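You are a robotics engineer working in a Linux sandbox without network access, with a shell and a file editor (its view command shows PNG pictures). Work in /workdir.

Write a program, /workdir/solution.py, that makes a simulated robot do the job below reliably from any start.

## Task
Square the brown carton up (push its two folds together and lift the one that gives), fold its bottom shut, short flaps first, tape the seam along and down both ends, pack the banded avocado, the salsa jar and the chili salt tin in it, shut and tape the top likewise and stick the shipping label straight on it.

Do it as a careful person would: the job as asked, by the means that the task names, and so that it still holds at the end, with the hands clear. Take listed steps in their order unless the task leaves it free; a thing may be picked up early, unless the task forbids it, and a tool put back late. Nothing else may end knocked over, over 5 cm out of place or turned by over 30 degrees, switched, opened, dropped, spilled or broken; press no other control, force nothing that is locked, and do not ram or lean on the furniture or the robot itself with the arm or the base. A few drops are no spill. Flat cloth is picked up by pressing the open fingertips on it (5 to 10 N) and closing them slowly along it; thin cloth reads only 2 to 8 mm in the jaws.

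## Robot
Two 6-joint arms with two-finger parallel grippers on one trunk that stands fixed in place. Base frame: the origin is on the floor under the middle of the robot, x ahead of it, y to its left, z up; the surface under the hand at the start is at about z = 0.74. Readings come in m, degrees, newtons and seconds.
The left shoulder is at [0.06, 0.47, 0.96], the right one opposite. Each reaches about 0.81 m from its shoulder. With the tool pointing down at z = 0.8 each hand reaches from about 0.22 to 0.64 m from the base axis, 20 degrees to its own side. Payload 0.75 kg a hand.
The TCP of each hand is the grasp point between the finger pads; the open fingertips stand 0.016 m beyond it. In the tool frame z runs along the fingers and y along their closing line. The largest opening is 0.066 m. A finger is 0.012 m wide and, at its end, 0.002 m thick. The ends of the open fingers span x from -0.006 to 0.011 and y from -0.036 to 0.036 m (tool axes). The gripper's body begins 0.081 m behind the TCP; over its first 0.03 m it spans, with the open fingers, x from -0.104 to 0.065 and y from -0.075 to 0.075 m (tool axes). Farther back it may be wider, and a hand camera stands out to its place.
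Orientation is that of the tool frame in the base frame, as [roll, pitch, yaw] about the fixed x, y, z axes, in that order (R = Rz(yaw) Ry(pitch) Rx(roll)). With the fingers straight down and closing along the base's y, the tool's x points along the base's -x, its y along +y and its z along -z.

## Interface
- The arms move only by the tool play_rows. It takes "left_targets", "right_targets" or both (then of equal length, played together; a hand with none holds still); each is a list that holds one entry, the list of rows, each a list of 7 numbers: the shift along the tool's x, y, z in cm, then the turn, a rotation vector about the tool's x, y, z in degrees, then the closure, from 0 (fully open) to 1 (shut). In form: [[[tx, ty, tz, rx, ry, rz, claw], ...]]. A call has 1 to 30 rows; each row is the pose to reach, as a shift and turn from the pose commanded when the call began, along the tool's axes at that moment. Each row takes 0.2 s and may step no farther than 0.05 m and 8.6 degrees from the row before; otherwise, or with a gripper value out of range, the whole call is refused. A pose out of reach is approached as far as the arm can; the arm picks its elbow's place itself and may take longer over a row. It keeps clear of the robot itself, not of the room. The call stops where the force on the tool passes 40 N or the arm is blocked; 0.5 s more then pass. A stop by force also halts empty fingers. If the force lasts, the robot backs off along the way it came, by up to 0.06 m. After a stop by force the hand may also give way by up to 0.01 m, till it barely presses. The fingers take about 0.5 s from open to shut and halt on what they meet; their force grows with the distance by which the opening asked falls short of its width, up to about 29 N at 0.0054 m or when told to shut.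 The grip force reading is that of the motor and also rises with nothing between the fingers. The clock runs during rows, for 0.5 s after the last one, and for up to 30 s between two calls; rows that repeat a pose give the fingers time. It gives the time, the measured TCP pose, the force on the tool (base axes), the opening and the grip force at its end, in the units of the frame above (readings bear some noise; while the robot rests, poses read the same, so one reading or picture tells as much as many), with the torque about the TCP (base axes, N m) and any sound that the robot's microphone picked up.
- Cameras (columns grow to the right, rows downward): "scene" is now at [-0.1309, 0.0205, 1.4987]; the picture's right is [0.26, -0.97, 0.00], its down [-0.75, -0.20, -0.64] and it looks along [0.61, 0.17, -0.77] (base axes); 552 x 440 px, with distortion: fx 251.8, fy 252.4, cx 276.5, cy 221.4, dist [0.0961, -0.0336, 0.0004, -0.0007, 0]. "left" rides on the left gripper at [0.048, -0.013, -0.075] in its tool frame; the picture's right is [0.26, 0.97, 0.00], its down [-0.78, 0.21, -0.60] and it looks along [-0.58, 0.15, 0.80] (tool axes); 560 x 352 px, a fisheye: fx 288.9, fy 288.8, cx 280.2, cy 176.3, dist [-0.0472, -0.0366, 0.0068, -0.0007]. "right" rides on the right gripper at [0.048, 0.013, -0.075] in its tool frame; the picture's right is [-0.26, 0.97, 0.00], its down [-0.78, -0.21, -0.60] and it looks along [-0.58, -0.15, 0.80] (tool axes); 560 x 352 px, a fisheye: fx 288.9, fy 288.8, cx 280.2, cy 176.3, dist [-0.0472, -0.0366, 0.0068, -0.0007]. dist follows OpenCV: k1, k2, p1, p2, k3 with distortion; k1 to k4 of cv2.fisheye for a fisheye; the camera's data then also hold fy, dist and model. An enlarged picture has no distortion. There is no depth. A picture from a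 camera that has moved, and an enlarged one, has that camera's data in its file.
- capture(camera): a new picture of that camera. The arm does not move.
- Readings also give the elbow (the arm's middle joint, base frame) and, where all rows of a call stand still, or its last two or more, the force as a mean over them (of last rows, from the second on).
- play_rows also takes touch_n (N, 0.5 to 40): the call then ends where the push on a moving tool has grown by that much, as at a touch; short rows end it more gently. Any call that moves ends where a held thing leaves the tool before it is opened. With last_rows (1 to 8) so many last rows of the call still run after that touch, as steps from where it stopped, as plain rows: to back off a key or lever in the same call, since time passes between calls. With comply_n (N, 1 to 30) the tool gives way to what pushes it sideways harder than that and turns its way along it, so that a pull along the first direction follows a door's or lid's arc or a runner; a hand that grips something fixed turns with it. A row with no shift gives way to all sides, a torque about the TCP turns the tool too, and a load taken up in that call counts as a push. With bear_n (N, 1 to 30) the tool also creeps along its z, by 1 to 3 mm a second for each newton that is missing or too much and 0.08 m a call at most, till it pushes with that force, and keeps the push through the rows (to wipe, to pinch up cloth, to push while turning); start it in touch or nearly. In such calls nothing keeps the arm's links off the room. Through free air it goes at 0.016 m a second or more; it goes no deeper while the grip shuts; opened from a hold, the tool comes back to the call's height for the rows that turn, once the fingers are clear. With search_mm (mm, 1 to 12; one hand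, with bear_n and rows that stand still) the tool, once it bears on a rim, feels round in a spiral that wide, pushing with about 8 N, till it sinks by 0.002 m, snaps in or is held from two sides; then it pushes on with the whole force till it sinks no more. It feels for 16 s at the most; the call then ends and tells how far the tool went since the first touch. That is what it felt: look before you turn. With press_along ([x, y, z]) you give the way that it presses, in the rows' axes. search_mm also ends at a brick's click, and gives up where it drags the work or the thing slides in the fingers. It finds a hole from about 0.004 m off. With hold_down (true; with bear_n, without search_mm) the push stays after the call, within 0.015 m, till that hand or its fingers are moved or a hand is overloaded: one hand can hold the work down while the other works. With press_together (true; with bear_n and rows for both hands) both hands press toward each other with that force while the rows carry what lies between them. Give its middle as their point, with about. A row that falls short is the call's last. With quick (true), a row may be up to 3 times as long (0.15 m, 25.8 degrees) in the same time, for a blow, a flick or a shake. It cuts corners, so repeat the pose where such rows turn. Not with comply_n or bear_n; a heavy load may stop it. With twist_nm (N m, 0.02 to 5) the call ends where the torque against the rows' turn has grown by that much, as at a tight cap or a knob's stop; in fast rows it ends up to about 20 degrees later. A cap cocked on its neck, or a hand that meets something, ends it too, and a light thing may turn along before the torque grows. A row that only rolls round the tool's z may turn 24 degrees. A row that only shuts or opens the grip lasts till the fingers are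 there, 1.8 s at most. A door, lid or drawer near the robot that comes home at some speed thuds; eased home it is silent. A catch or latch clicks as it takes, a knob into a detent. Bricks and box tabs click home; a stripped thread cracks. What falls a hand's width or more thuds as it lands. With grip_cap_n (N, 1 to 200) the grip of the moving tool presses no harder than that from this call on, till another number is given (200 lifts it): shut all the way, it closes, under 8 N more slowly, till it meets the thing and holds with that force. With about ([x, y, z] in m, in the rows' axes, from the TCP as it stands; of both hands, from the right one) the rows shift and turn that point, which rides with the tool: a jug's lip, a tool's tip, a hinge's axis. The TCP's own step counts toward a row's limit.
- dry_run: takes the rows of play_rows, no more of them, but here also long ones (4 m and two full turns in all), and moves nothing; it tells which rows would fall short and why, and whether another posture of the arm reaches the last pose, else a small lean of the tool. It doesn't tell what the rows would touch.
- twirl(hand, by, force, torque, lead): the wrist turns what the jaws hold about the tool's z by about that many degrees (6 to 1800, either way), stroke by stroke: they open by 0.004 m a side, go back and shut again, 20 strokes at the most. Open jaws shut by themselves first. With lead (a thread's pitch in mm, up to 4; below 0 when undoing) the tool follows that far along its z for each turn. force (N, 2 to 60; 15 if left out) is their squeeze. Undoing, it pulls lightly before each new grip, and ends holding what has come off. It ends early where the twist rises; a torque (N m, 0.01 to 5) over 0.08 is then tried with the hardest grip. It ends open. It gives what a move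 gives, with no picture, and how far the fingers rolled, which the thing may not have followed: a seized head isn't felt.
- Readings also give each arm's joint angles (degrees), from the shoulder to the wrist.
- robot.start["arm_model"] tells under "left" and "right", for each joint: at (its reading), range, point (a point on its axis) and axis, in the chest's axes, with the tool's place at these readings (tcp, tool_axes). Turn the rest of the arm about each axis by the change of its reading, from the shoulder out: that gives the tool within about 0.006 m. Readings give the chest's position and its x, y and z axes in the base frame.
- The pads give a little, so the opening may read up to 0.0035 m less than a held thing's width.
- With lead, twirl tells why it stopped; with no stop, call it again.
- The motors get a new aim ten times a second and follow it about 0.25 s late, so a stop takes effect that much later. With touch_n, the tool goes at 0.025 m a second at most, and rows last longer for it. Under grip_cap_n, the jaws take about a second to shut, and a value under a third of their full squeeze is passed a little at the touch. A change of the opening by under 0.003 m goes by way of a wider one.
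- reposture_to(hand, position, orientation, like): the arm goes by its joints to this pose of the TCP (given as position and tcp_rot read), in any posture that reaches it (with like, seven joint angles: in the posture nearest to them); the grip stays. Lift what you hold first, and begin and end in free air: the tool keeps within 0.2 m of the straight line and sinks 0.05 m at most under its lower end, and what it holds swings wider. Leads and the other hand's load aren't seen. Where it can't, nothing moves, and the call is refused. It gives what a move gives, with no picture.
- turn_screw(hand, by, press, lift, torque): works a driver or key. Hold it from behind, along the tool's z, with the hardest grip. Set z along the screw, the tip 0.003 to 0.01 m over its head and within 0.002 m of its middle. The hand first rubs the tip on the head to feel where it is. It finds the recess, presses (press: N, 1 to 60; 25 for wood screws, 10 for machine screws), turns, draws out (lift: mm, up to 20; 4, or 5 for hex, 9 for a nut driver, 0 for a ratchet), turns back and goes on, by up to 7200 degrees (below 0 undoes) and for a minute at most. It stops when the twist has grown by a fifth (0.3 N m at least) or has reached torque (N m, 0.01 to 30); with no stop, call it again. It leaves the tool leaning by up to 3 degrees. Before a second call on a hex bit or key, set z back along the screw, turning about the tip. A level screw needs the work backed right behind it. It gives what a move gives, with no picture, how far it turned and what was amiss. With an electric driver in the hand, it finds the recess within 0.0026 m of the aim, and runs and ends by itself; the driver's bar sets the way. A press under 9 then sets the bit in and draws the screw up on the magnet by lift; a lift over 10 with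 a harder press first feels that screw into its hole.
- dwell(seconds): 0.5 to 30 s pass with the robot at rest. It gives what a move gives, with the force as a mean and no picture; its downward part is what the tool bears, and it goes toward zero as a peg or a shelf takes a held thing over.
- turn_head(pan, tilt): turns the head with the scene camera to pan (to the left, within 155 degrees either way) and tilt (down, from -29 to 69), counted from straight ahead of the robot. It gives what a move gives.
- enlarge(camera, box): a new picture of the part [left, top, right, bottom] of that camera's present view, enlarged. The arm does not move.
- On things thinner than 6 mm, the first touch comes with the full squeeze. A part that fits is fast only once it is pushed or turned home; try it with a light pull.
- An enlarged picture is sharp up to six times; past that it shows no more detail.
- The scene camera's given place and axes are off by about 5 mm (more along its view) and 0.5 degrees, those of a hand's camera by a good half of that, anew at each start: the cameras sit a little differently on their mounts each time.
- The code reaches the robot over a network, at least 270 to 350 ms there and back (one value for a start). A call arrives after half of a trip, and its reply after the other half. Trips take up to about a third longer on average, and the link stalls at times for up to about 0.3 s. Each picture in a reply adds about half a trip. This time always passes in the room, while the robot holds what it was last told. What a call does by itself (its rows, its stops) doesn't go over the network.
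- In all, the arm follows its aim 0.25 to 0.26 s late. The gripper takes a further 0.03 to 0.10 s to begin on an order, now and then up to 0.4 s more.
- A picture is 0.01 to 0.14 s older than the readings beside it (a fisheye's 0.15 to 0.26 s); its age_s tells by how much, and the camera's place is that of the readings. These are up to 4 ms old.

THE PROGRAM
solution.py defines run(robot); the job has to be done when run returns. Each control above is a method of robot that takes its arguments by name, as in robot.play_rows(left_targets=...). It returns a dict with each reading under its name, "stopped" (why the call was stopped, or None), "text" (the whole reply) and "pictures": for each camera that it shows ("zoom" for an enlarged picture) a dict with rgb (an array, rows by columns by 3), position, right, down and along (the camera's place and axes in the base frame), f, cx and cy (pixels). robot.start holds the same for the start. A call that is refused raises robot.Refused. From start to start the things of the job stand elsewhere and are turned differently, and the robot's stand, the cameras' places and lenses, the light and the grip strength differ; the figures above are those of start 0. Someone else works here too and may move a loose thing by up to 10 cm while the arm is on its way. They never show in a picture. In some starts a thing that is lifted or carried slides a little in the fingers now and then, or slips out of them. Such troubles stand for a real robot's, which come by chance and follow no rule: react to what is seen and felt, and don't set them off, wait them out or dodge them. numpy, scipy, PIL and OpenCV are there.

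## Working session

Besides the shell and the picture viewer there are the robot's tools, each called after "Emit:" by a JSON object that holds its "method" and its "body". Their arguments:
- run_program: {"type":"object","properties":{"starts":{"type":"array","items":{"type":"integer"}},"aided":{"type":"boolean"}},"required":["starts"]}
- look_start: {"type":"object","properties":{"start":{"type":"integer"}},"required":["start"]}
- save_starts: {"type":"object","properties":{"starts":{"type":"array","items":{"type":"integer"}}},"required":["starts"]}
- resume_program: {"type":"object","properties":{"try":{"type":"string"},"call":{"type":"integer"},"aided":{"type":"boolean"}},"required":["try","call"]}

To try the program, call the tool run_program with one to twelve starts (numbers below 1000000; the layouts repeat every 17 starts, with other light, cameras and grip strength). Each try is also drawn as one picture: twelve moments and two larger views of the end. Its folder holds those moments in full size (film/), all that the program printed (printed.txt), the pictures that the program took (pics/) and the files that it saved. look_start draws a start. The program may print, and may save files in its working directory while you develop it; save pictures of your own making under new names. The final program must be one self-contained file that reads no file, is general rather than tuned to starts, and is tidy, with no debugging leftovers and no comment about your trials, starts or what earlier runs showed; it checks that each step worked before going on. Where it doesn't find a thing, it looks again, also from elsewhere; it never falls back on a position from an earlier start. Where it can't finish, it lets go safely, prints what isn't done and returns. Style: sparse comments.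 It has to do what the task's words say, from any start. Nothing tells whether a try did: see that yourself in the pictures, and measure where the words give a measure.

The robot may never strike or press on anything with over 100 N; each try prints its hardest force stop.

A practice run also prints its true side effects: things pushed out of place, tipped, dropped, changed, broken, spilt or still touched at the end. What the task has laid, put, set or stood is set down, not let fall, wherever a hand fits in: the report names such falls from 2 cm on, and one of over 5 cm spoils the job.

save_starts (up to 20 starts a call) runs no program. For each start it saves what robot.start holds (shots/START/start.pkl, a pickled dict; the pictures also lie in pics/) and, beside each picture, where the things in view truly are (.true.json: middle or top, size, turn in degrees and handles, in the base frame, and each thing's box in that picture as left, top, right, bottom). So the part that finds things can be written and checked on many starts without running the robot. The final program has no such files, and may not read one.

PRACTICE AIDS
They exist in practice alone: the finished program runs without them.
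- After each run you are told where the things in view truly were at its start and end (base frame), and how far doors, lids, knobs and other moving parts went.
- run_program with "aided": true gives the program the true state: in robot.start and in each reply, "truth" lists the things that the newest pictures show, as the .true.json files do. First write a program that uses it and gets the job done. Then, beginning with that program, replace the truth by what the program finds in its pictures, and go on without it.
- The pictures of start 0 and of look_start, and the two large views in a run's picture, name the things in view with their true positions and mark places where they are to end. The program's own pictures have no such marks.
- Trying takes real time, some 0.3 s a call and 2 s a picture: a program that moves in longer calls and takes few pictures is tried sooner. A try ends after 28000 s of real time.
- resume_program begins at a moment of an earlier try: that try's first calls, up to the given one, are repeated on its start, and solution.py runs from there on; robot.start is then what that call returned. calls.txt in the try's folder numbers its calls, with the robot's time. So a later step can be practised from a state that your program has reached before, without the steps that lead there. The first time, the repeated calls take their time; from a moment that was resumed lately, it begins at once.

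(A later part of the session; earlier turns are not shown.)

```bash
cd /workdir; cat src/00* src/10_core.py
```

```text
import copy
from collections import namedtuple

import cv2
import numpy as np
from scipy.optimize import least_squares
from scipy.spatial.transform import Rotation

X, Y, Z = np.eye(3)
HANDS = ('left', 'right')
TABLE = 0.74
TIP = np.array([0.0038, 0, 0.0163])
JAWS = 0.066


class Failed(Exception):
    pass


# ---------------------------------------------------------------- geometry

def vec(*v):
    return np.array(v, float)


def norm(v):
    return float(np.linalg.norm(v))


def unit(v):
    return np.asarray(v, float) / norm(v)


def turn(rotvec):
    return Rotation.from_rotvec(rotvec, degrees=True).as_matrix()


def rotvec(R):
    return Rotation.from_matrix(R).as_rotvec(degrees=True)


def rz(angle):
    return turn(Z * angle)


def cos(angle):
    return np.cos(np.radians(angle))


def sin(angle):
    return np.sin(np.radians(angle))


def heading(v):
    return float(np.degrees(np.arctan2(v[1], v[0])))


def wrap(angle, period=360):
    return (angle + period / 2) % period - period / 2


def soft(error, scale):
    """Residuals that count less and less beyond scale."""
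    return error / (1 + (error / scale) ** 2) ** 0.25


def tool(azimuth, tilt, roll=0):
    """Fingers lean by tilt from straight down toward azimuth; at roll 0 they close level."""
    return rz(azimuth) @ turn(-Y * tilt) @ np.diag([-1., 1, -1]) @ rz(roll)


def at_tip(point, R, gap=None, push=None):
    return np.asarray(point, float) - R @ TIP, R, gap, push


# ---------------------------------------------------------------- arms

SHOULDER = {'left': vec(0.06, 0.47, 0.96), 'right': vec(0.06, -0.47, 0.96)}
SENSE = {'left': vec(-1, 1, 1, -1, 1, -1), 'right': np.ones(6)}
LOW, HIGH = vec(-175, -104, 2, -175, -105, -175), vec(175, 70, 178, 175, 126, 175)
STIFFNESS, FRICTION = vec(75, 260, 260, 55, 110, 20), vec(0.05, 0.7, 0.5, 0.2, 0.2, 0.15)
UPPER_ARM, FOREARM, HAND = vec(0.05955, 0, 0.3), 0.3, 0.1996
FLANGE = turn(Y * 90)
ASIDE = vec(0, -30, 115)


def forward(hand, q):
    """TCP, tool axes and Jacobian at the joint angles q."""
    q = q * SENSE[hand]
    waist = rz(q[0])
    fore = waist @ turn(Y * (q[1] + q[2] - 90))
    rolled = fore @ turn(X * q[3])
    bent = rolled @ turn(Y * q[4])
    base = SHOULDER[hand]
    elbow = base + waist @ turn(Y * q[1]) @ UPPER_ARM
    wrist = elbow + fore[:, 0] * FOREARM
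    p = wrist + bent[:, 0] * HAND
    axes = np.array([Z, waist[:, 1], waist[:, 1], fore[:, 0], rolled[:, 1], bent[:, 0]])
    arms = p - np.array([base, base, elbow, wrist, wrist, wrist])
    return p, bent @ turn(X * q[5]) @ FLANGE, np.c_[np.cross(axes, arms), axes].T * SENSE[hand]


def inverse(hand, p, R, near=None):
    """Joint angles for a pose (the wrist posture nearest to near), or None beyond reach."""
    d = p - R[:, 2] * HAND - SHOULDER[hand]
    upper, span = norm(UPPER_ARM), norm(d)
    if not 0.05 < span < upper + FOREARM:
        return None
    crank = np.degrees(np.arctan2(UPPER_ARM[0], UPPER_ARM[2]))
    inner = np.degrees(np.arccos((upper ** 2 + FOREARM ** 2 - span ** 2) / (2 * upper * FOREARM)))
    lift = np.degrees(np.arctan2(np.hypot(d[0], d[1]), d[2])
                      - np.arccos((upper ** 2 + span ** 2 - FOREARM ** 2) / (2 * upper * span)))
    arm = [heading(d), lift - crank, 180 - inner + crank]
    M = (rz(arm[0]) @ turn(Y * (arm[1] + arm[2] - 90))).T @ R @ FLANGE.T
    a, b, c = np.degrees([np.arctan2(M[1, 0], -M[2, 0]), np.arccos(np.clip(M[0, 0], -1, 1)),
                          np.arctan2(M[0, 1], M[0, 2])])
    q = vec(*arm, a, b, c) * SENSE[hand]
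    return q if near is None else min(q, flipped(q), key=lambda q: np.abs(q - near).sum())


def flipped(q):
    return vec(*q[:3], wrap(q[3] + 180), -q[4], wrap(q[5] + 180))


def in_range(q, margin=0):
    return q is not None and (q > LOW + margin).all() and (q < HIGH - margin).all()


def between(a, b, t):
    return a[0] + t * (b[0] - a[0]), a[1] @ turn(t * rotvec(a[1].T @ b[1]))


def joint_way(hand, a, b):
    """Poses on the straight way between the joint angles a and b."""
    fine = [forward(hand, a + t * (b - a))[:2] for t in np.linspace(0, 1, 21)]
    rows = max(max(norm(q - p) / 0.034, norm(rotvec(R.T @ S)) / 6.5) for (p, R), (q, S) in zip(fine, fine[1:]))
    return [forward(hand, a + t * (b - a))[:2] for t in np.linspace(0, 1, int(20 * rows) + 2)[1:]]


def posture(hand, way, now=None):
    """The first joint angles with which the arm follows way best, and its least margin (degrees) on it."""
    poses = way[:1]
    for a, b in zip(way, way[1:]):
        n = int(max(norm(b[0] - a[0]) / 0.04, norm(rotvec(a[1].T @ b[1])) / 10)) + 1
        poses += [between(a, b, k / n) for k in range(1, n + 1)]
    plain = [inverse(hand, *pose[:2]) for pose in poses]
    if any(q is None for q in plain):
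        return None, -180
    options = []
    for first in (plain[0], flipped(plain[0])):
        qs = [first]
        for q in plain[1:]:
            qs.append(min(q, flipped(q), key=lambda q: np.abs(q - qs[-1]).sum()))
        qs = np.array(qs)
        jump = np.abs(np.diff(qs, axis=0)).max(initial=0)
        options.append((first, min((qs - LOW).min(), (HIGH - qs).min(), qs[:, 2].min() - 12, 60 - jump)))
    return max(options, key=lambda o: o[1] if now is None else min(o[1], 15) - np.abs(o[0] - now).max() / 100)


def lattice(*spans):
    """Points (m) that fill a box given by its three spans in mm."""
    ticks = [np.linspace(a, b, int(np.ceil(abs(b - a) / 16)) + 1) for a, b in spans]
    return np.stack(np.meshgrid(*ticks), -1).reshape(-1, 3) / 1000


HAND_BODY = np.vstack([lattice((-18, 18), (-76, 76), (-70, -100)), lattice((45, 65), (-23, 23), (-65, -85)),
                       lattice((-80, -55), (-21, 21), (-86, -86)), lattice((-110, -80), (-21, 21), (-92, -138)),
                       lattice((-35, 35), (-35, 35), (-110, -190))])
FINGER = np.vstack([lattice(xs, ys, (z, z)) for xs, ys, z in (
    ((-1.5, 9.1), (0.7, 0.7), 16.3), ((-6.5, 11.4), (2, 7.5), 2), ((-11.6, 13.6), (3, 14), -12),
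    ((-19, 20), (4, 18), -30), ((-26, 26), (5, 22), -48))])


def hand_points(p, R, gap=None):
    finger = FINGER + Y * (JAWS if gap is None else gap) / 2
    return p + np.vstack([HAND_BODY, finger, finger * vec(1, -1, 1)]) @ R.T


def stretch(hand, p, R):
    return norm(p - R[:, 2] * HAND - SHOULDER[hand])


def within_reach(hand, p, R, most=0.585):
    while stretch(hand, p, R) > most:
        p = p + unit((SHOULDER[hand] - p + R[:, 2] * HAND) * vec(1, 1, 0)) * 0.005
    return p, R


def box_distance(excess):
    return np.linalg.norm(np.maximum(excess, 0), axis=-1) + np.minimum(excess.max(-1), 0)


class Block:
    """A box whose upright edges may be rounded."""

    def __init__(self, centre, axes, size, rounding=0):
        self.centre, self.axes, self.half, self.rounding = centre, axes, np.asarray(size) / 2, rounding

    def distance(self, points):
        d = np.abs((points - self.centre) @ self.axes) - self.half
        return box_distance(np.stack([box_distance(d[..., :2] + self.rounding) - self.rounding, d[..., 2]], -1))


def sag_torque(hand, q):
    """Joint torques of that part of the arm's weight which its motors leave uncompensated."""
    p, R, J = forward(hand, q)
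    waist, wrist = rz(q[0] * SENSE[hand][0]), p - R[:, 2] * HAND
    elbow = SHOULDER[hand] + waist @ turn(Y * q[1]) @ UPPER_ARM
    pivots = np.array([SHOULDER[hand]] * 2 + [elbow] + [wrist] * 3)
    masses = ((0.46, 0.6 * elbow + 0.4 * SHOULDER[hand], 2), (0.42, 0.62 * wrist + 0.38 * elbow, 3),
              (0.48, wrist + R[:, 2] * 0.11, 6))
    return sum(9.81 * m * (np.cross(c - pivots, Z) * J[3:].T).sum(1) * (np.arange(6) < n) for m, c, n in masses)


class Arm:
    """Where an arm is wanted (goal, jaws, push) and what its soft joints have to be told for that."""

    def __init__(self, hand):
        self.hand, self.offset, self.drag, self.trim = hand, np.zeros(6), np.zeros(6), np.zeros(6)
        self.push, self.load, self.lever = np.zeros(3), (0, np.zeros(3)), TIP
        self.held = np.zeros((0, 3))
        self.goal = self.command = self.jaws = self.q = self.aim = None

    def told(self, q, push):
        p, R, J = forward(self.hand, q)
        weight = Z * 9.81 * self.load[0]
        wrench = np.r_[push + weight, np.cross(R @ self.lever, push) + np.cross(R @ self.load[1], weight)]
        aim = q + np.degrees((J.T @ wrench + sag_torque(self.hand, q)) / STIFFNESS) + self.trim
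        if self.aim is not None:
            self.drag = np.clip(self.drag + 12 * (aim - self.aim), -FRICTION, FRICTION)
        self.q, self.aim = q, aim
        return aim + self.drag - self.offset


class Rig:
    """The two arms in true coordinates."""

    def __init__(self, robot):
        self.robot, self.reply, self.ceiling = robot, robot.start, 0.84
        self.arms = {h: Arm(h) for h in HANDS}
        for h, arm in self.arms.items():
            self.adopt(h)
            arm.jaws = self.gap(h)

    def call(self, name, **args):
        reply = getattr(self.robot, name)(**args)
        if 'left_position' in reply:
            self.reply = reply
        return reply

    def reading(self, hand):
        R = Rotation.from_euler('xyz', self.reply[hand + '_tcp_rot'], degrees=True).as_matrix()
        return np.array(self.reply[hand + '_position']), R

    def joints(self, hand):
        coarse = np.delete(np.array(self.reply[hand + '_joint angles'], float), 2)
        p, R, J = forward(hand, coarse)
        seen_p, seen_R = self.reading(hand)
        error = np.r_[seen_p - p, np.radians(rotvec(seen_R @ R.T)) * 0.05]
        J = J * vec(1, 1, 1, 0.05, 0.05, 0.05)[:, None]
        return coarse + np.degrees(np.linalg.solve(J.T @ J + 1e-2 * np.eye(6), J.T @ error))

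    def pose(self, hand):
        return forward(hand, self.joints(hand) + self.arms[hand].offset)[:2]

    def tip(self, hand):
        p, R = self.pose(hand)
        return p + R @ TIP

    def goal(self, hand):
        return self.arms[hand].goal

    def force(self, hand):
        return np.array(self.reply[hand + '_contact_force'])

    def gap(self, hand):
        return self.reply[hand + '_finger_gap']

    def holds(self, hand, width, tolerance=0.009):
        return abs(self.gap(hand) - width) < tolerance

    def adopt(self, hand):
        """After a stop the robot holds the measured pose as its command."""
        arm = self.arms[hand]
        arm.command, arm.goal, arm.push = self.reading(hand), self.pose(hand), np.zeros(3)
        arm.q, arm.aim, arm.drag = self.joints(hand) + arm.offset, None, np.zeros(6)

    def reposture(self, hand, p, R, like=None):
        arm, q = self.arms[hand], inverse(hand, p, R, like)
        if not in_range(q):
            raise Failed(f'the {hand} hand cannot reach {np.round(p, 2)}')
        arm.trim, arm.push = np.zeros(6), np.zeros(3)
        q = arm.told(q, arm.push)
        arm.command, arm.goal = forward(hand, q)[:2], (np.array(p, float), R)
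        angles = Rotation.from_matrix(arm.command[1]).as_euler('xyz', degrees=True)
        if self.call('reposture_to', hand=hand, position=arm.command[0].tolist(), orientation=angles.tolist(),
                     like=np.insert(q, 2, 0).tolist())['stopped']:
            self.adopt(hand)
            raise Failed(f'the {hand} arm was stopped on its way')

    def lowest(self, hand, p, R):
        return np.vstack([hand_points(p, R), p + self.arms[hand].held @ R.T])[:, 2].min()

    def raised(self, hand, p, R):
        """The pose lifted until the hand is over everything on the table, and drawn in where that is out of reach."""
        return within_reach(hand, p + Z * max(0, self.ceiling + 0.015 - self.lowest(hand, p, R)), R, 0.596)

    def swing(self, hand, q):
        """Goes to the joint angles q, by way of the arm's own side if the hand would dip or the wrist flips."""
        arm, stops = self.arms[hand], [q]
        if arm.q[4] * q[4] < 0 or min(self.lowest(hand, *pose) for pose in joint_way(hand, arm.q, q)) < self.ceiling:
            stops = [np.r_[ASIDE, arm.q[3:]], np.r_[ASIDE, q[3:]], q]
        arm.trim = np.zeros(6)
        for stop in stops:
            if arm.q[4] * stop[4] < 0:
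                straight = arm.q + (stop - arm.q) * arm.q[4] / (arm.q[4] - stop[4])
                before, after = (np.r_[straight[:4], 15 * np.sign(a[4]), straight[5]] for a in (arm.q, stop))
                self.follow(hand, before)
                self.reposture(hand, *forward(hand, after)[:2], after)
            self.follow(hand, stop)

    def follow(self, hand, q):
        arm = self.arms[hand]
        self.play({hand: [(*pose, arm.jaws, np.zeros(3)) for pose in joint_way(hand, arm.q, q)]})
        if np.abs(self.joints(hand) + arm.offset - q).max() > 12:
            self.reposture(hand, *forward(hand, q)[:2], q)

    def rise(self, hand):
        self.move(**{hand: self.raised(hand, *self.goal(hand))})

    def enter(self, hand, way):
        """Goes over everything to the first pose of way, in the posture that suits the rest of it."""
        q, margin = posture(hand, [self.raised(hand, *way[0][:2])] + way, self.arms[hand].q)
        if margin < 0:
            raise Failed(f'the {hand} hand cannot work at {np.round(way[0][0], 2)}')
        self.rise(hand)
        self.swing(hand, q)
        self.move(**{hand: way[0]})

    def park(self, *hands):
        for hand in hands:
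            self.rise(hand)
            self.swing(hand, np.r_[ASIDE, 0, 85, 0])

    def commands(self, rows):
        """What the arms are told for rows, split up where a step would be too long."""
        told = {h: [] for h in rows}
        for row in zip(*rows.values()):
            before = {h: self.arms[h].command for h in rows}
            for h, (p, R, jaws, push) in zip(rows, row):
                arm = self.arms[h]
                arm.goal, arm.jaws, arm.push = (p, R), jaws, push
                arm.command = forward(h, arm.told(inverse(h, p, R, arm.q), push))[:2]
            n = 1 + int(max(max(norm(self.arms[h].command[0] - p) / 0.048, norm(rotvec(R.T @ self.arms[h].command[1])) / 8.3)
                            for h, (p, R) in before.items()))
            for h, arm in ((h, self.arms[h]) for h in rows):
                told[h] += [(*between(before[h], arm.command, k / n), arm.jaws) for k in range(1, n + 1)]
        return told

    def play(self, rows, **options):
        """Plays rows of (TCP, axes, jaw gap, push) per hand; tells whether all of them ran."""
        for h in rows:
            for p, R, *_ in rows[h]:
                if inverse(h, p, R) is None:
                    raise Failed(f'the {h} hand cannot reach {np.round(p, 2)}')
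        start = {h: self.arms[h].command for h in rows}
        told = self.commands(rows)
        for first in range(0, len(next(iter(told.values()))), 30):
            args = {}
            for h in rows:
                p0, R0 = told[h][first - 1][:2] if first else start[h]
                args[h + '_targets'] = [[[*(R0.T @ (p - p0) * 100).tolist(), *rotvec(R0.T @ R).tolist(),
                                          float(np.clip(1 - jaws / JAWS, 0, 1))]
                                         for p, R, jaws in told[h][first:first + 30]]]
            reply = self.call('play_rows', **args, **options)
            if reply['stopped'] or 'out of reach' in reply['text'] or 'now the measured' in reply['text']:
                for h in rows:
                    self.adopt(h)
                return False
        return True

    def move(self, step=0.025, swing=6, rows=1, **args):
        """Straight moves through waypoints (TCP, axes, gap, push) per hand; None keeps the first three."""
        ways = {h: args.pop(h) for h in HANDS if h in args}
        ways = {h: w if isinstance(w, list) else [w] for h, w in ways.items()}
        now = {h: (*self.goal(h), self.arms[h].jaws, self.arms[h].push) for h in ways}
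        path = {h: [] for h in ways}
        for k in range(max(map(len, ways.values()))):
            then, n = {}, rows
            for h, way in ways.items():
                given = (*(way[k] if k < len(way) else ()), None, None, None, None)
                then[h] = [old if new is None else new for old, new in zip((*now[h][:3], np.zeros(3)), given)]
                n = max(n, np.ceil(norm(then[h][0] - now[h][0]) / step), np.ceil(norm(then[h][3] - now[h][3]) / 5),
                        np.ceil(norm(rotvec(now[h][1].T @ then[h][1])) / swing))
            for h in ways:
                (p0, R0, g0, f0), (p1, R1, g1, f1) = now[h], then[h]
                for t in np.arange(1, n + 1) / n:
                    path[h].append((p0 + t * (p1 - p0), R0 @ turn(t * rotvec(R0.T @ R1)),
                                    g0 + t * (g1 - g0), f0 + t * (f1 - f0)))
            now = then
        return self.play(path, **args)

    def shift(self, hand, by, push=None, **options):
        return self.move(**{hand: (self.goal(hand)[0] + by, None, None, push)}, **options)

    def settle(self, *hands, tolerance=0.0015):
        """Trims the commands until hands that are in free air stand at their goals."""
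        for _ in range(3):
            off = [h for h in hands if norm(self.goal(h)[0] - self.pose(h)[0]) > tolerance]
            for h in off:
                arm = self.arms[h]
                arm.trim += 0.8 * (arm.q - self.joints(h) - arm.offset)
            if not off or not self.move(**{h: () for h in off}):
                break

    def lag(self, hand):
        return self.goal(hand)[0] - self.pose(hand)[0]

    def feel(self, hand, way, force, most, step=0.004):
        """Steps along way until the hand gets no farther, then rests there with that force."""
        push = self.arms[hand].push
        for k in range(int(most / step)):
            before = self.pose(hand)[0]
            if not self.shift(hand, way * step, push, step=0.004) or k and (self.pose(hand)[0] - before) @ way < step / 4:
                self.shift(hand, -way * (self.lag(hand) @ way), push + way * force)
                return True
        return Falsecat: 'src/00*': No such file or directory
```

```bash
cd /workdir; cat src/20_camera.py src/30_calib.py src/40_sight.py src/45_carton.py src/50_scene.py
```

```text
# ---------------------------------------------------------------- pictures

class View:
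    def __init__(self, picture, correction=np.zeros(6)):
        self.data, self.rgb = picture, picture['rgb'].astype(np.float32)
        self.f, self.centre = picture['f'], vec(picture['cx'], picture['cy'])
        self.size = vec(*picture['rgb'].shape[1::-1])
        self.correct(correction)

    def correct(self, correction):
        d = self.data
        self.axes = turn(correction[:3]) @ np.c_[d['right'], d['down'], d['along']]
        self.origin = np.array(d['position']) + correction[3:]

    def project(self, points):
        """Pixels of points; lens distortion is left out, since only enlarged pictures are measured."""
        v = (np.asarray(points) - self.origin) @ self.axes
        return self.centre + self.f * v[..., :2] / v[..., 2:]

    def ray(self, pixels):
        xy = (np.asarray(pixels, float) - self.centre) / self.f
        return np.concatenate([xy, np.ones_like(xy[..., :1])], -1) @ self.axes.T

    def lift(self, pixels, height):
        d = self.ray(pixels)
        return self.origin + d * (height - self.origin[2]) / d[..., 2:]

    def metres_per_pixel(self, point):
        return (point - self.origin) @ self.axes[:, 2] / self.f


def sample(image, pixels, border=cv2.BORDER_REPLICATE):
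    flat = np.asarray(pixels, np.float32).reshape(1, -1, 2)
    parts = [cv2.remap(image, flat[:, i:i + 30000], None, cv2.INTER_LINEAR, borderMode=border)[0]
             for i in range(0, flat.shape[1], 30000)]
    return np.concatenate(parts).reshape(*np.shape(pixels)[:-1], *image.shape[2:])


class Eye:
    """The head camera, with the error of its mount taken out."""

    def __init__(self, rig):
        self.rig, self.correction = rig, np.zeros(6)
        rig.call('turn_head', pan=-10, tilt=48)
        self.whole = rig.call('capture', camera='scene')['pictures']['scene']

    def look(self, point, radius):
        w = self.whole
        v = (point - w['position']) @ np.c_[w['right'], w['down'], w['along']]
        xy = v[:2] / v[2]
        r2 = xy @ xy
        middle = vec(w['cx'], w['cy']) + w['f'] * xy * (1 + w['dist'][0] * r2 + w['dist'][1] * r2 ** 2)
        size = vec(*w['rgb'].shape[1::-1])
        half = np.minimum(size / size[1] * radius * w['f'] / v[2], size / 2)
        middle = np.clip(middle, half, size - half)
        box = [int(round(c)) for c in (*(middle - half), *(middle + half))]
        return View(self.rig.call('enlarge', camera='scene', box=box)['pictures']['zoom'], self.correction)


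# ---------------------------------------------------------------- calibration

PARK = {'left': (vec(0.25, 0.45, 1.04), tool(0, 0)), 'right': (vec(0.25, -0.48, 1.04), tool(0, 0))}
SHOW_POSES = {
    'left': [(0.26, 0.14, 0.92, 160, 45, -160), (0.38, -0.08, 0.90, -110, 50, 0), (0.23, -0.12, 1.05, -110, 60, 0),
             (0.25, -0.21, 0.98, -110, 70, -90), (0.23, -0.17, 1.07, -110, 100, -160),
             (0.39, -0.15, 0.92, -90, 85, -130), (0.29, 0.14, 0.89, -90, 50, -110), (0.24, 0.14, 0.96, -130, 80, -120)],
    'right': [(0.29, -0.28, 0.87, 160, 35, 30), (0.39, -0.29, 0.88, 140, 35, 10), (0.22, -0.20, 1.03, 80, 55, -40),
              (0.22, 0.04, 1.01, 160, 80, 10), (0.26, 0.14, 0.95, 130, 55, 100), (0.31, 0.14, 0.90, 120, 60, 120),
              (0.32, -0.25, 0.94, 140, 75, 130), (0.39, -0.26, 0.93, 70, 75, 120)]}
FINGER_END = np.array([(x, y, 16.3) for x in (-1.5, 9.1) for y in (0.3, 1.1)]
                      + [(x, y, -12) for x in (-11.6, 13.6) for y in (2.7, 14.4)]) / 1000


def finger_ends(gap):
    """Corners of the ends of both fingers in tool axes, the four at the tip first."""
    return (FINGER_END + Y * gap / 2) * vec([1, 1, 1], [1, -1, 1])[:, None]


def finger_outline(view, p, R, gap):
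    """Points of the fingers' outline in tool axes, with their outward normals in the picture."""
    points, normals = [], []
    for corners in finger_ends(gap):
        uv = view.project(p + corners @ R.T)
        hull = cv2.convexHull(uv.astype(np.float32), returnPoints=False)[:, 0]
        for a, b in zip(hull, np.roll(hull, -1)):
            length = norm(uv[b] - uv[a])
            if min(a, b) < 4 and length > 4:
                n = vec(uv[b, 1] - uv[a, 1], uv[a, 0] - uv[b, 0]) / length
                for t in np.linspace(0.15, 0.85, 5 if length > 15 else 2):
                    points.append(corners[a] + t * (corners[b] - corners[a]))
                    normals.append(n * np.sign(n @ (uv[a] - uv.mean(0))))
    return np.array(points), np.array(normals)


class Sighting:
    """One picture of a hand's open fingers."""

    def __init__(self, hand, q, gap, view):
        self.hand, self.q, self.gap, self.view = hand, q, gap, view
        warm = np.log(view.rgb[..., 0] - 0.5 * view.rgb[..., 2] + 30)
        self.image = cv2.GaussianBlur(warm, (0, 0), 1.2)
        self.points = self.normals = self.found = None

    def pixels(self, x):
        self.view.correct(x[12:])
        p, R, _ = forward(self.hand, self.q + (x[:6] if self.hand == 'left' else x[6:12]))
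        return self.view.project(p + self.points @ R.T)

    def search(self, x, reach, each):
        """Finds the outline within reach (m) of where x puts it, as a whole or point by point."""
        self.view.correct(x[12:])
        p, R, _ = forward(self.hand, self.q + (x[:6] if self.hand == 'left' else x[6:12]))
        self.points, self.normals = finger_outline(self.view, p, R, self.gap)
        self.scale = self.view.metres_per_pixel(p)
        uv, n, span = self.pixels(x), self.normals, reach / self.scale
        if each:
            tried = uv + np.arange(-span, span, 0.25)[:, None, None] * n
            rise = sample(self.image, tried + 1.5 * n) - sample(self.image, tried - 1.5 * n)
            self.found, self.weight = tried[rise.argmax(0), np.arange(len(uv))], rise.max(0) > 0.2
        else:
            grid = np.arange(-span, span, 2)
            tried = uv + np.stack(np.meshgrid(grid, grid), -1).reshape(-1, 1, 2)
            rise = np.clip(sample(self.image, tried + 5 * n) - sample(self.image, tried - 5 * n), -0.6, 0.6)
            self.found, self.weight = tried[rise.mean(1).argmax()], np.full(len(uv), 1.0)

    def errors(self, x):
        return ((self.pixels(x) - self.found) * self.normals).sum(1) * self.scale * 1000 * self.weight


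def fit_offsets(sightings):
    """Joint offsets of both arms and the camera's correction that explain the sightings."""
    spread = np.r_[[1, 1, 1, 2.5, 2.5, 2.5] * 2, [0.4] * 3, [0.004] * 3]
    x = np.zeros(18)
    for reach, each in ((0.04, False), (0.012, False), (0.004, True), (0.003, True)):
        for s in sightings:
            s.search(x, reach, each)
        x = least_squares(lambda x: np.concatenate([0.2 * soft(s.errors(x), 1.5) for s in sightings] + [x / spread]),
                          x, x_scale=spread, ftol=1e-4).x
    agree = np.concatenate([(np.abs(s.errors(x)) < 1.5) & s.weight for s in sightings])
    return x, agree.mean()


def calibrate(rig, eye):
    sightings = []
    for hand in HANDS:
        for *p, azimuth, tilt, roll in SHOW_POSES[hand]:
            try:
                rig.reposture(hand, vec(*p), tool(azimuth, tilt, roll))
            except rig.robot.Refused:
                continue
            sightings.append(Sighting(hand, rig.joints(hand), rig.gap(hand), eye.look(rig.tip(hand), 0.075)))
        rig.reposture(hand, *PARK[hand])
    x, agreement = fit_offsets(sightings)
    if agreement < 0.5:
        raise Failed('the fingers were not seen well enough to guide the arms')
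    rig.arms['left'].offset, rig.arms['right'].offset, eye.correction = np.split(x, 3)
    for hand in HANDS:
        rig.move(**{hand: PARK[hand]})



# ---------------------------------------------------------------- finding things by their colours

# Bounds of brightness, red over green and green over blue, as logarithms relative to the table's wood.
TONES = {'card': ((-0.1, 0.44), (-0.135, -0.05), (-0.26, -0.04)),
         'tray': ((-0.2, 0.9), (-0.25, -0.11), (-0.32, 0)),
         'yellow': ((-0.9, 0.8), (-0.2, 0.3), (0.42, 4)),
         'gold': ((-0.8, 0.4), (-0.2, -0.02), (0.08, 0.5)),
         'peel': ((-3, -0.2), (-0.8, -0.23), (-0.36, 0.7)),
         'red': ((-2, 0.4), (0.45, 3), (-0.7, -0.05)),
         'tape': ((-1.6, 0.3), (0.05, 0.35), (0.2, 1.1)),
         'white': ((0.35, 2), (-0.42, -0.19), (-0.62, -0.28)),
         'slate': ((-3, 0), (-0.8, -0.24), (-1, -0.4)),
         'shade': ((-3, -0.05), (-0.3, 0.2), (-0.4, 0.3))}


def tones(rgb):
    level = np.log(cv2.GaussianBlur(rgb, (0, 0), 0.8) + 8)
    return np.stack([level.mean(-1), level[..., 0] - level[..., 1], level[..., 1] - level[..., 2]], -1)


def wood_tone(view):
    """The table is the most strongly coloured of the large surfaces in front of the robot."""
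    seen = sample(tones(view.rgb), view.project(lattice((300, 620), (-620, 320), (740, 740))))
    colour = seen[:, 1] + seen[:, 2]
    low, high = np.percentile(colour, (60, 88))
    return np.median(seen[(colour > low) & (colour < high)], 0)


def likeness(view, wood, name):
    low, high = np.array(TONES[name]).T + wood
    tone = tones(view.rgb)
    return np.clip(np.minimum(tone - low, high - tone) / vec(0.2, 0.04, 0.08) + 0.5, 0, 1).min(-1).astype(np.float32)


def cuboid(*spans):
    return np.stack(np.meshgrid(*spans), -1).reshape(-1, 3) / 1000


def drum(radius, heights, x=0, y=0):
    return np.array([(x + radius * cos(a), y + radius * sin(a), z) for a in range(0, 360, 15) for z in heights]) / 1000


class Thing:
    """Something that lies on the table, made of convex parts (corners, tone, weight) about its place."""

    def __init__(self, name, height, parts, period=360):
        self.name, self.height, self.parts, self.period = name, height, parts, period
        self.radius = max(np.linalg.norm(corners, axis=1).max() for corners, _, weight in parts if weight)
        self.place, self.yaw, self.score = None, 0, 0

    def blocks(self):
        blocks = []
        for corners, _, _ in self.parts:
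            low, high = np.r_[corners.min(0)[:2], TABLE - self.place[2]], corners.max(0)
            size = high - low + 0.004
            blocks.append(Block(self.place + rz(self.yaw) @ (low + high) / 2, rz(self.yaw), size,
                                size[:2].min() / 2 if len(corners) > 8 else 0.004))
        return blocks

    def match(self, view, wood, near, reach, yaws, pitch):
        """Tries every place within reach of near and every yaw; the parts must show and stand out from round them."""
        near, rim = vec(near[0], near[1], self.height), max(2, int(0.008 / pitch))
        half = int(1.2 * self.radius / pitch) + rim + 2
        ticks = np.arange(-half - int(reach / pitch), half + int(reach / pitch) + 1) * pitch
        pixels = view.project(near + np.stack(np.meshgrid(ticks, ticks, 0.0), -1)[:, :, 0])
        parts = [part for part in self.parts if part[2]]
        plans = {tone: sample(likeness(view, wood, tone), pixels, cv2.BORDER_CONSTANT) for _, tone, _ in parts}
        self.score = -1
        for yaw in yaws:
            total = 0
            for corners, tone, weight in parts:
                outline = (view.lift(view.project(near + corners @ rz(yaw).T), self.height) - near)[:, :2] / pitch + half
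                inside = np.zeros((2 * half + 1,) * 2, np.uint8)
                cv2.fillConvexPoly(inside, cv2.convexHull(np.int32(outline * 16)), 255, cv2.LINE_AA, 4)
                ring = cv2.dilate(inside, cv2.getStructuringElement(cv2.MORPH_ELLIPSE, (2 * rim + 1,) * 2)) - inside
                kernel = np.float32(inside / inside.sum() - 0.7 * ring / ring.sum())
                total = total + weight * cv2.matchTemplate(plans[tone], kernel, cv2.TM_CCORR)
            _, score, _, (i, j) = cv2.minMaxLoc(total)
            if score > self.score:
                self.score, self.yaw, self.place = score, wrap(yaw), near + vec(ticks[i + half], ticks[j + half], 0)

    def search(self, view, wood, near, reach):
        self.match(view, wood, near, reach, np.arange(0, self.period, min(15, 1 / self.radius)), self.radius / 30 + 0.001)

    def refine(self, view, wood):
        for reach, steps in ((0.012, np.arange(-12, 13, 3)), (0.004, np.arange(-2, 2.1, 0.5))):
            self.match(view, wood, self.place, reach, self.yaw + (steps if self.period > 1 else vec(0)),
                       min(0.001, self.radius / 80))


def egg():
    """The avocado, with its widest section at x = 0."""
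    rings = [((47 if a < 90 else 36) * cos(a), 27 * sin(a)) for a in range(0, 181, 15)]
    return np.array([(x, r * cos(a), r * sin(a)) for x, r in rings for a in range(0, 360, 20)]) / 1000


GOODS = ('tin', 'avocado', 'jar')
TRAY_FLOOR, LABEL_HEIGHT = TABLE + 0.005, TABLE + 0.075


def known_things():
    return {thing.name: thing for thing in (
        Thing('flat carton', TABLE + 0.01, [(cuboid((-170, 170), (-120, 120), (0,)), 'card', 0.85)]
              + [(cuboid((-33, -26), (52 * s, 118 * s), (0,)), 'shade', 0.075) for s in (-1, 1)]),
        Thing('tray', TABLE + 0.013, [(cuboid((-100, 100), (-80, 80), (-8, 0)), 'tray', 1)], 180),
        Thing('avocado', TRAY_FLOOR + 0.027, [(egg(), 'peel', 1.2), (cuboid((-6, 6), (-14, 14), (25,)), 'peel', -0.15)]),
        Thing('jar', TRAY_FLOOR + 0.066, [(drum(21.5, (0,)), 'gold', 1), (drum(22, (-32,)), 'yellow', -0.5),
                                          (drum(25, (-14,)), 'red', 0)], 1),
        Thing('tin', TRAY_FLOOR + 0.032, [(drum(24, (-32, 0)), 'yellow', 1)], 1),
        Thing('label', LABEL_HEIGHT, [(cuboid((-57, 57), (-38, 38), (0,)), 'white', 0.7),
                                      (cuboid((-31, 82), (-60, 60), (-70, 0)), 'slate', 0.3)]),
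        Thing('tape gun', TABLE + 0.029, [(cuboid((-153, -33), (-28.5, -6.5), (-18, 18)), 'red', 0.45),
                                          (drum(36, (25,), 33.5, 7.5), 'red', 0.35),
                                          (drum(55, (-24, 24), 33.5, 7.5), 'tape', 0.2),
                                          (cuboid((85, 153), (-62, -25), (-29, 29)), 'slate', 0)]))}


# ---------------------------------------------------------------- the opened carton

LENGTH, WIDTH, WALL, FLAP, CARD = 0.2, 0.14, 0.102, 0.07, 0.0035
END, HALF_WIDTH, HALF_DEPTH, SHORT_DROP = LENGTH / 2 + CARD, WIDTH / 2 + CARD, WALL / 2, 0.004
FLAPS = ('far', 'left', 'near', 'right')


def anneal(score, start, spread, scales):
    """The parameters near start with the best score(candidates, scale), sought on ever finer scales."""
    random = np.random.default_rng(0)
    tried = start + spread * random.normal(size=(6000, len(start)))
    for scale in scales:
        value = score(tried, scale) - 0.002 * (((tried - start) / (spread + 1e-9)) ** 2).sum(1)
        best = tried[np.argsort(-value)[:60]]
        noise = np.minimum(spread, np.maximum(0.5 * best.std(0), spread * scale * 25))
        tried = np.repeat(best, 20, 0)
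        tried += noise * random.normal(size=tried.shape) * (random.random(tried.shape) < 0.5)
        tried[::20] = best
    return best[:5].mean(0), score(best[:1], scales[-1])[0]


def hidden(origin, points, panels):
    """Which points lie behind one of the panels (corner and two sides each), seen from origin."""
    behind = np.zeros(len(points), bool)
    for corner, a, b in panels:
        s, t, out = (np.linalg.inv(np.c_[a, b, unit(np.cross(a, b))]) @ (np.vstack([origin, points]) - corner).T)
        part = out[0] / (out[0] - out[1:])
        s, t = s[0] + part * (s[1:] - s[0]), t[0] + part * (t[1:] - t[0])
        behind |= (out[0] * out[1:] < 0) & (np.abs(out[1:]) > 0.003) & (np.abs(s - 0.5) < 0.49) & (np.abs(t - 0.5) < 0.49)
    return behind


class Carton:
    """Middle of the rim; u runs along the seam, n across it to the left; depth is from the rim to the other end."""

    def __init__(self, centre, yaw, depth, lying=False):
        self.centre, self.yaw, self.depth, self.lying = centre, yaw, depth, lying
        self.skew, self.flaps, self.score = 0, dict.fromkeys(FLAPS, 0), 0

    @property
    def u(self):
        return rz(self.yaw)[:, 0]

    @property
    def n(self):
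        return rz(self.yaw)[:, 1]

    def at(self, along, across=0, up=0):
        return self.centre + self.u * along + self.n * across + Z * up

    def hinge(self, name):
        """Middle of a flap's hinge and the level direction in which the flap folds."""
        if name in ('near', 'far'):
            side = 1 if name == 'far' else -1
            return self.at(side * LENGTH / 2, 0, -SHORT_DROP), rz(self.skew) @ self.u * -side
        side = 1 if name == 'left' else -1
        return self.centre + rz(self.skew) @ self.n * side * WIDTH / 2, self.n * -side

    def on_flap(self, name, angle, radius, off=0):
        """A point over the outer face of a flap that is folded in by angle, and that face's normal."""
        hinge, inward = self.hinge(name)
        normal = Z * sin(angle) - inward * cos(angle)
        return hinge + (inward * sin(angle) + Z * cos(angle)) * radius + normal * (CARD + off), normal

    def block(self):
        top = max(FLAP * cos(min(self.flaps.values())), CARD)
        axes = rz(self.yaw) @ turn(X * 90 * self.lying)
        return Block(self.centre + axes[:, 2] * (top - self.depth) / 2, axes, (2 * END, 2 * HALF_WIDTH, top + self.depth))

    def edges(self, x):
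        """End points of each side's six edges for rows x of (x, y, yaw, skew, four flap angles)."""
        zero = 0 * x[:, :1]
        u, n = X + zero, np.c_[-sin(x[:, 3]), cos(x[:, 3]), zero]
        square = np.cross(n, Z)
        sides = ((u * LENGTH, n * WIDTH, square), (n * WIDTH, u * LENGTH, Y + zero),
                 (-u * LENGTH, n * WIDTH, -square), (-n * WIDTH, u * LENGTH, -Y + zero))
        edges = []
        for k, (middle, side, out) in enumerate(sides):
            angle, short = x[:, 4 + k, None], k % 2 == 0
            hinge, span = middle / 2 - Z * SHORT_DROP * short, side * (0.48 if short else 0.5)
            root = hinge + (out * cos(angle) + Z * sin(angle)) * CARD / 2
            free = root + (Z * cos(angle) - out * sin(angle)) * FLAP
            wall, foot = hinge + out * CARD, middle / 2 + out * CARD - Z * self.depth
            corner = side * (0.52 if k in (0, 3) else -0.52)
            edges += [(free - span, free + span), (root - span, free - span), (root + span, free + span),
                      (wall - span, wall + span), (foot - span, foot + span), (foot + corner, wall + corner)]
        local = np.moveaxis(np.array(edges), 2, 0) @ turn(X * 90 * self.lying).T
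        c, s = cos(x[:, 2, None, None]), sin(x[:, 2, None, None])
        return np.stack([x[:, 0, None, None] + c * local[..., 0] - s * local[..., 1],
                         x[:, 1, None, None] + s * local[..., 0] + c * local[..., 1], self.centre[2] + local[..., 2]], -1)

    def fit(self, view, reach, skew):
        """Lays the carton's edges on those of the picture."""
        level, size = tones(view.rgb)[..., 0], view.metres_per_pixel(self.centre)
        along = (np.arange(9) + 0.5)[:, None] / 9
        x = vec(*self.centre[:2], self.yaw, self.skew, *self.flaps.values())
        bent = np.where(x[4:] > 85, 0.0, np.where(x[4:] > 15, 8, 4))

        def score(tried, scale):
            ends = view.project(self.edges(tried)).astype(np.float32)
            run = ends[:, :, 1] - ends[:, :, 0]
            across = run[..., ::-1] * vec(1, -1) / (np.linalg.norm(run, axis=-1, keepdims=True) + 1e-6) * scale / size
            pixels = (ends[:, :, :1] + along * run[:, :, None]).reshape(len(tried), -1, 3, 2)[:, seen]
            across = np.repeat(across, 3, 1)[:, seen, None]
            image = cv2.GaussianBlur(level, (0, 0), 0.7 * scale / size)
            step = np.abs((sample(image, pixels + across) - sample(image, pixels - across)).mean(-1))
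            return step / (step + 0.15) @ weight[seen] / weight[seen].sum()

        for spread, scales in ((vec(reach, reach, reach * 330, skew, *bent / 2), (0.005, 0.004, 0.003, 0.002, 0.002)),
                               (vec(0.003, 0.003, 1.5, min(skew, 2), *bent), (0.002, 0.0015, 0.001, 0.001, 0.001))):
            e = self.edges(x[None])[0]
            middles = (e[:, :1] + along[1::3] * (e[:, 1:] - e[:, :1])).reshape(-1, 3)
            panels = [(e[k + 1, 0], e[k + 2, 0] - e[k + 1, 0], e[k + 1, 1] - e[k + 1, 0]) for k in range(0, 24, 6)] \
                + [(e[k + 4, 0], e[k + 4, 1] - e[k + 4, 0], e[k + 3, 0] - e[k + 4, 0]) for k in range(0, 24, 6)]
            kinds = [(2 * (angle < 89), 1, 1, min(1, abs(angle) / 40), 0.7, 1.5) for angle in x[4:]]
            weight = np.repeat(np.ravel(kinds) * np.linalg.norm(e[:, 1] - e[:, 0], axis=1) ** 0.5, 3)
            seen = ~hidden(view.origin, middles, panels)
            x, self.score = anneal(score, x, spread, scales)
        self.centre, self.yaw, self.skew = vec(*x[:2], self.centre[2]), x[2], x[3]
        self.flaps = dict(zip(FLAPS, x[4:]))


# ---------------------------------------------------------------- what is where

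WORK, WORK_YAW = vec(0.41, -0.17, 0), -30
PLATFORM = Block(vec(-0.1, 0, 0.415), np.eye(3), (0.6, 2, 0.83))
LEAFLET = Block(vec(0.73, -0.3, 0.85), np.eye(3), (0.2, 0.8, 0.3))
ROOM_WALL = Block(vec(0.5, -0.79, 1), np.eye(3), (2, 0.2, 2))
TABLE_TOP = Block(vec(0.5, 0, TABLE - 0.1), np.eye(3), (1, 2, 0.2))


class Scene:
    def __init__(self, rig, eye):
        self.rig, self.eye, self.things, self.carton = rig, eye, known_things(), None
        self.wood = wood_tone(eye.look(WORK + Z * TABLE, 0.5))

    def floor(self, place):
        return TRAY_FLOOR if self.things['tray'].blocks()[0].distance(vec(*place[:2], TRAY_FLOOR)) < 0 else TABLE

    def look_for(self, name, near, reach):
        """Whether the thing shows within reach of near; only then is its known place changed."""
        thing = copy.copy(self.things[name])
        thing.search(self.eye.look(vec(*near[:2], thing.height), 0.85 * reach + thing.radius), self.wood, near, reach)
        if thing.score < 0.25:
            return False
        if name in GOODS:
            thing.height = self.floor(thing.place) + GRASPS[name].rest
        thing.refine(self.eye.look(thing.place, thing.radius + 0.04), self.wood)
        if thing.score < (0.3 if name == 'tray' else 0.45):
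            return False
        self.things[name] = thing
        return True

    def find(self, name, near=None, reach=0.12):
        """Looks again with the arms out of the way and over a wider field if the thing does not show."""
        near = self.things[name].place if near is None else near
        if not self.look_for(name, near, reach):
            self.rig.park(*(h for h in HANDS if not self.rig.arms[h].load[0]))
            if not (self.look_for(name, near, reach) or self.look_for(name, near, reach + 0.15)):
                raise Failed(f'the {name} was not found')
        return self.things[name]

    def survey(self):
        self.find('tray', vec(0.42, 0.15), 0.25)
        for name in GOODS:
            self.find(name, self.things['tray'].place, 0.15)
        self.find('label', vec(0.55, 0.1), 0.25)
        self.find('tape gun', vec(0.45, -0.45), 0.22)

    def moved(self, name):
        before = self.things[name]
        self.look_for(name, before.place, 0.12)
        now = self.things[name]
        return norm(now.place - before.place) > 0.005 or abs(wrap(now.yaw - before.yaw, now.period)) > 7

    def measure(self, reach=0.015, skew=2):
        carton = self.carton
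        carton.fit(self.eye.look(carton.block().centre, 0.14 + 2 * reach), reach, skew)
        return carton

    def obstacles(self, *but):
        things = [thing for name, thing in self.things.items() if name not in but and thing.place is not None]
        blocks = [block for thing in things for block in thing.blocks()] + [PLATFORM, LEAFLET, ROOM_WALL]
        return blocks + [self.carton.block()] if self.carton else blocks


def clearance(points, blocks):
    return min(block.distance(points).min() for block in blocks)


def ease(hand, way):
    """How far (degrees or mm, whichever is less) the arm stays from its limits on way."""
    slack = 1000 * (0.6 - max(stretch(hand, *pose[:2]) for pose in way))
    return slack if slack < 0 else min(slack, posture(hand, way)[1])
```

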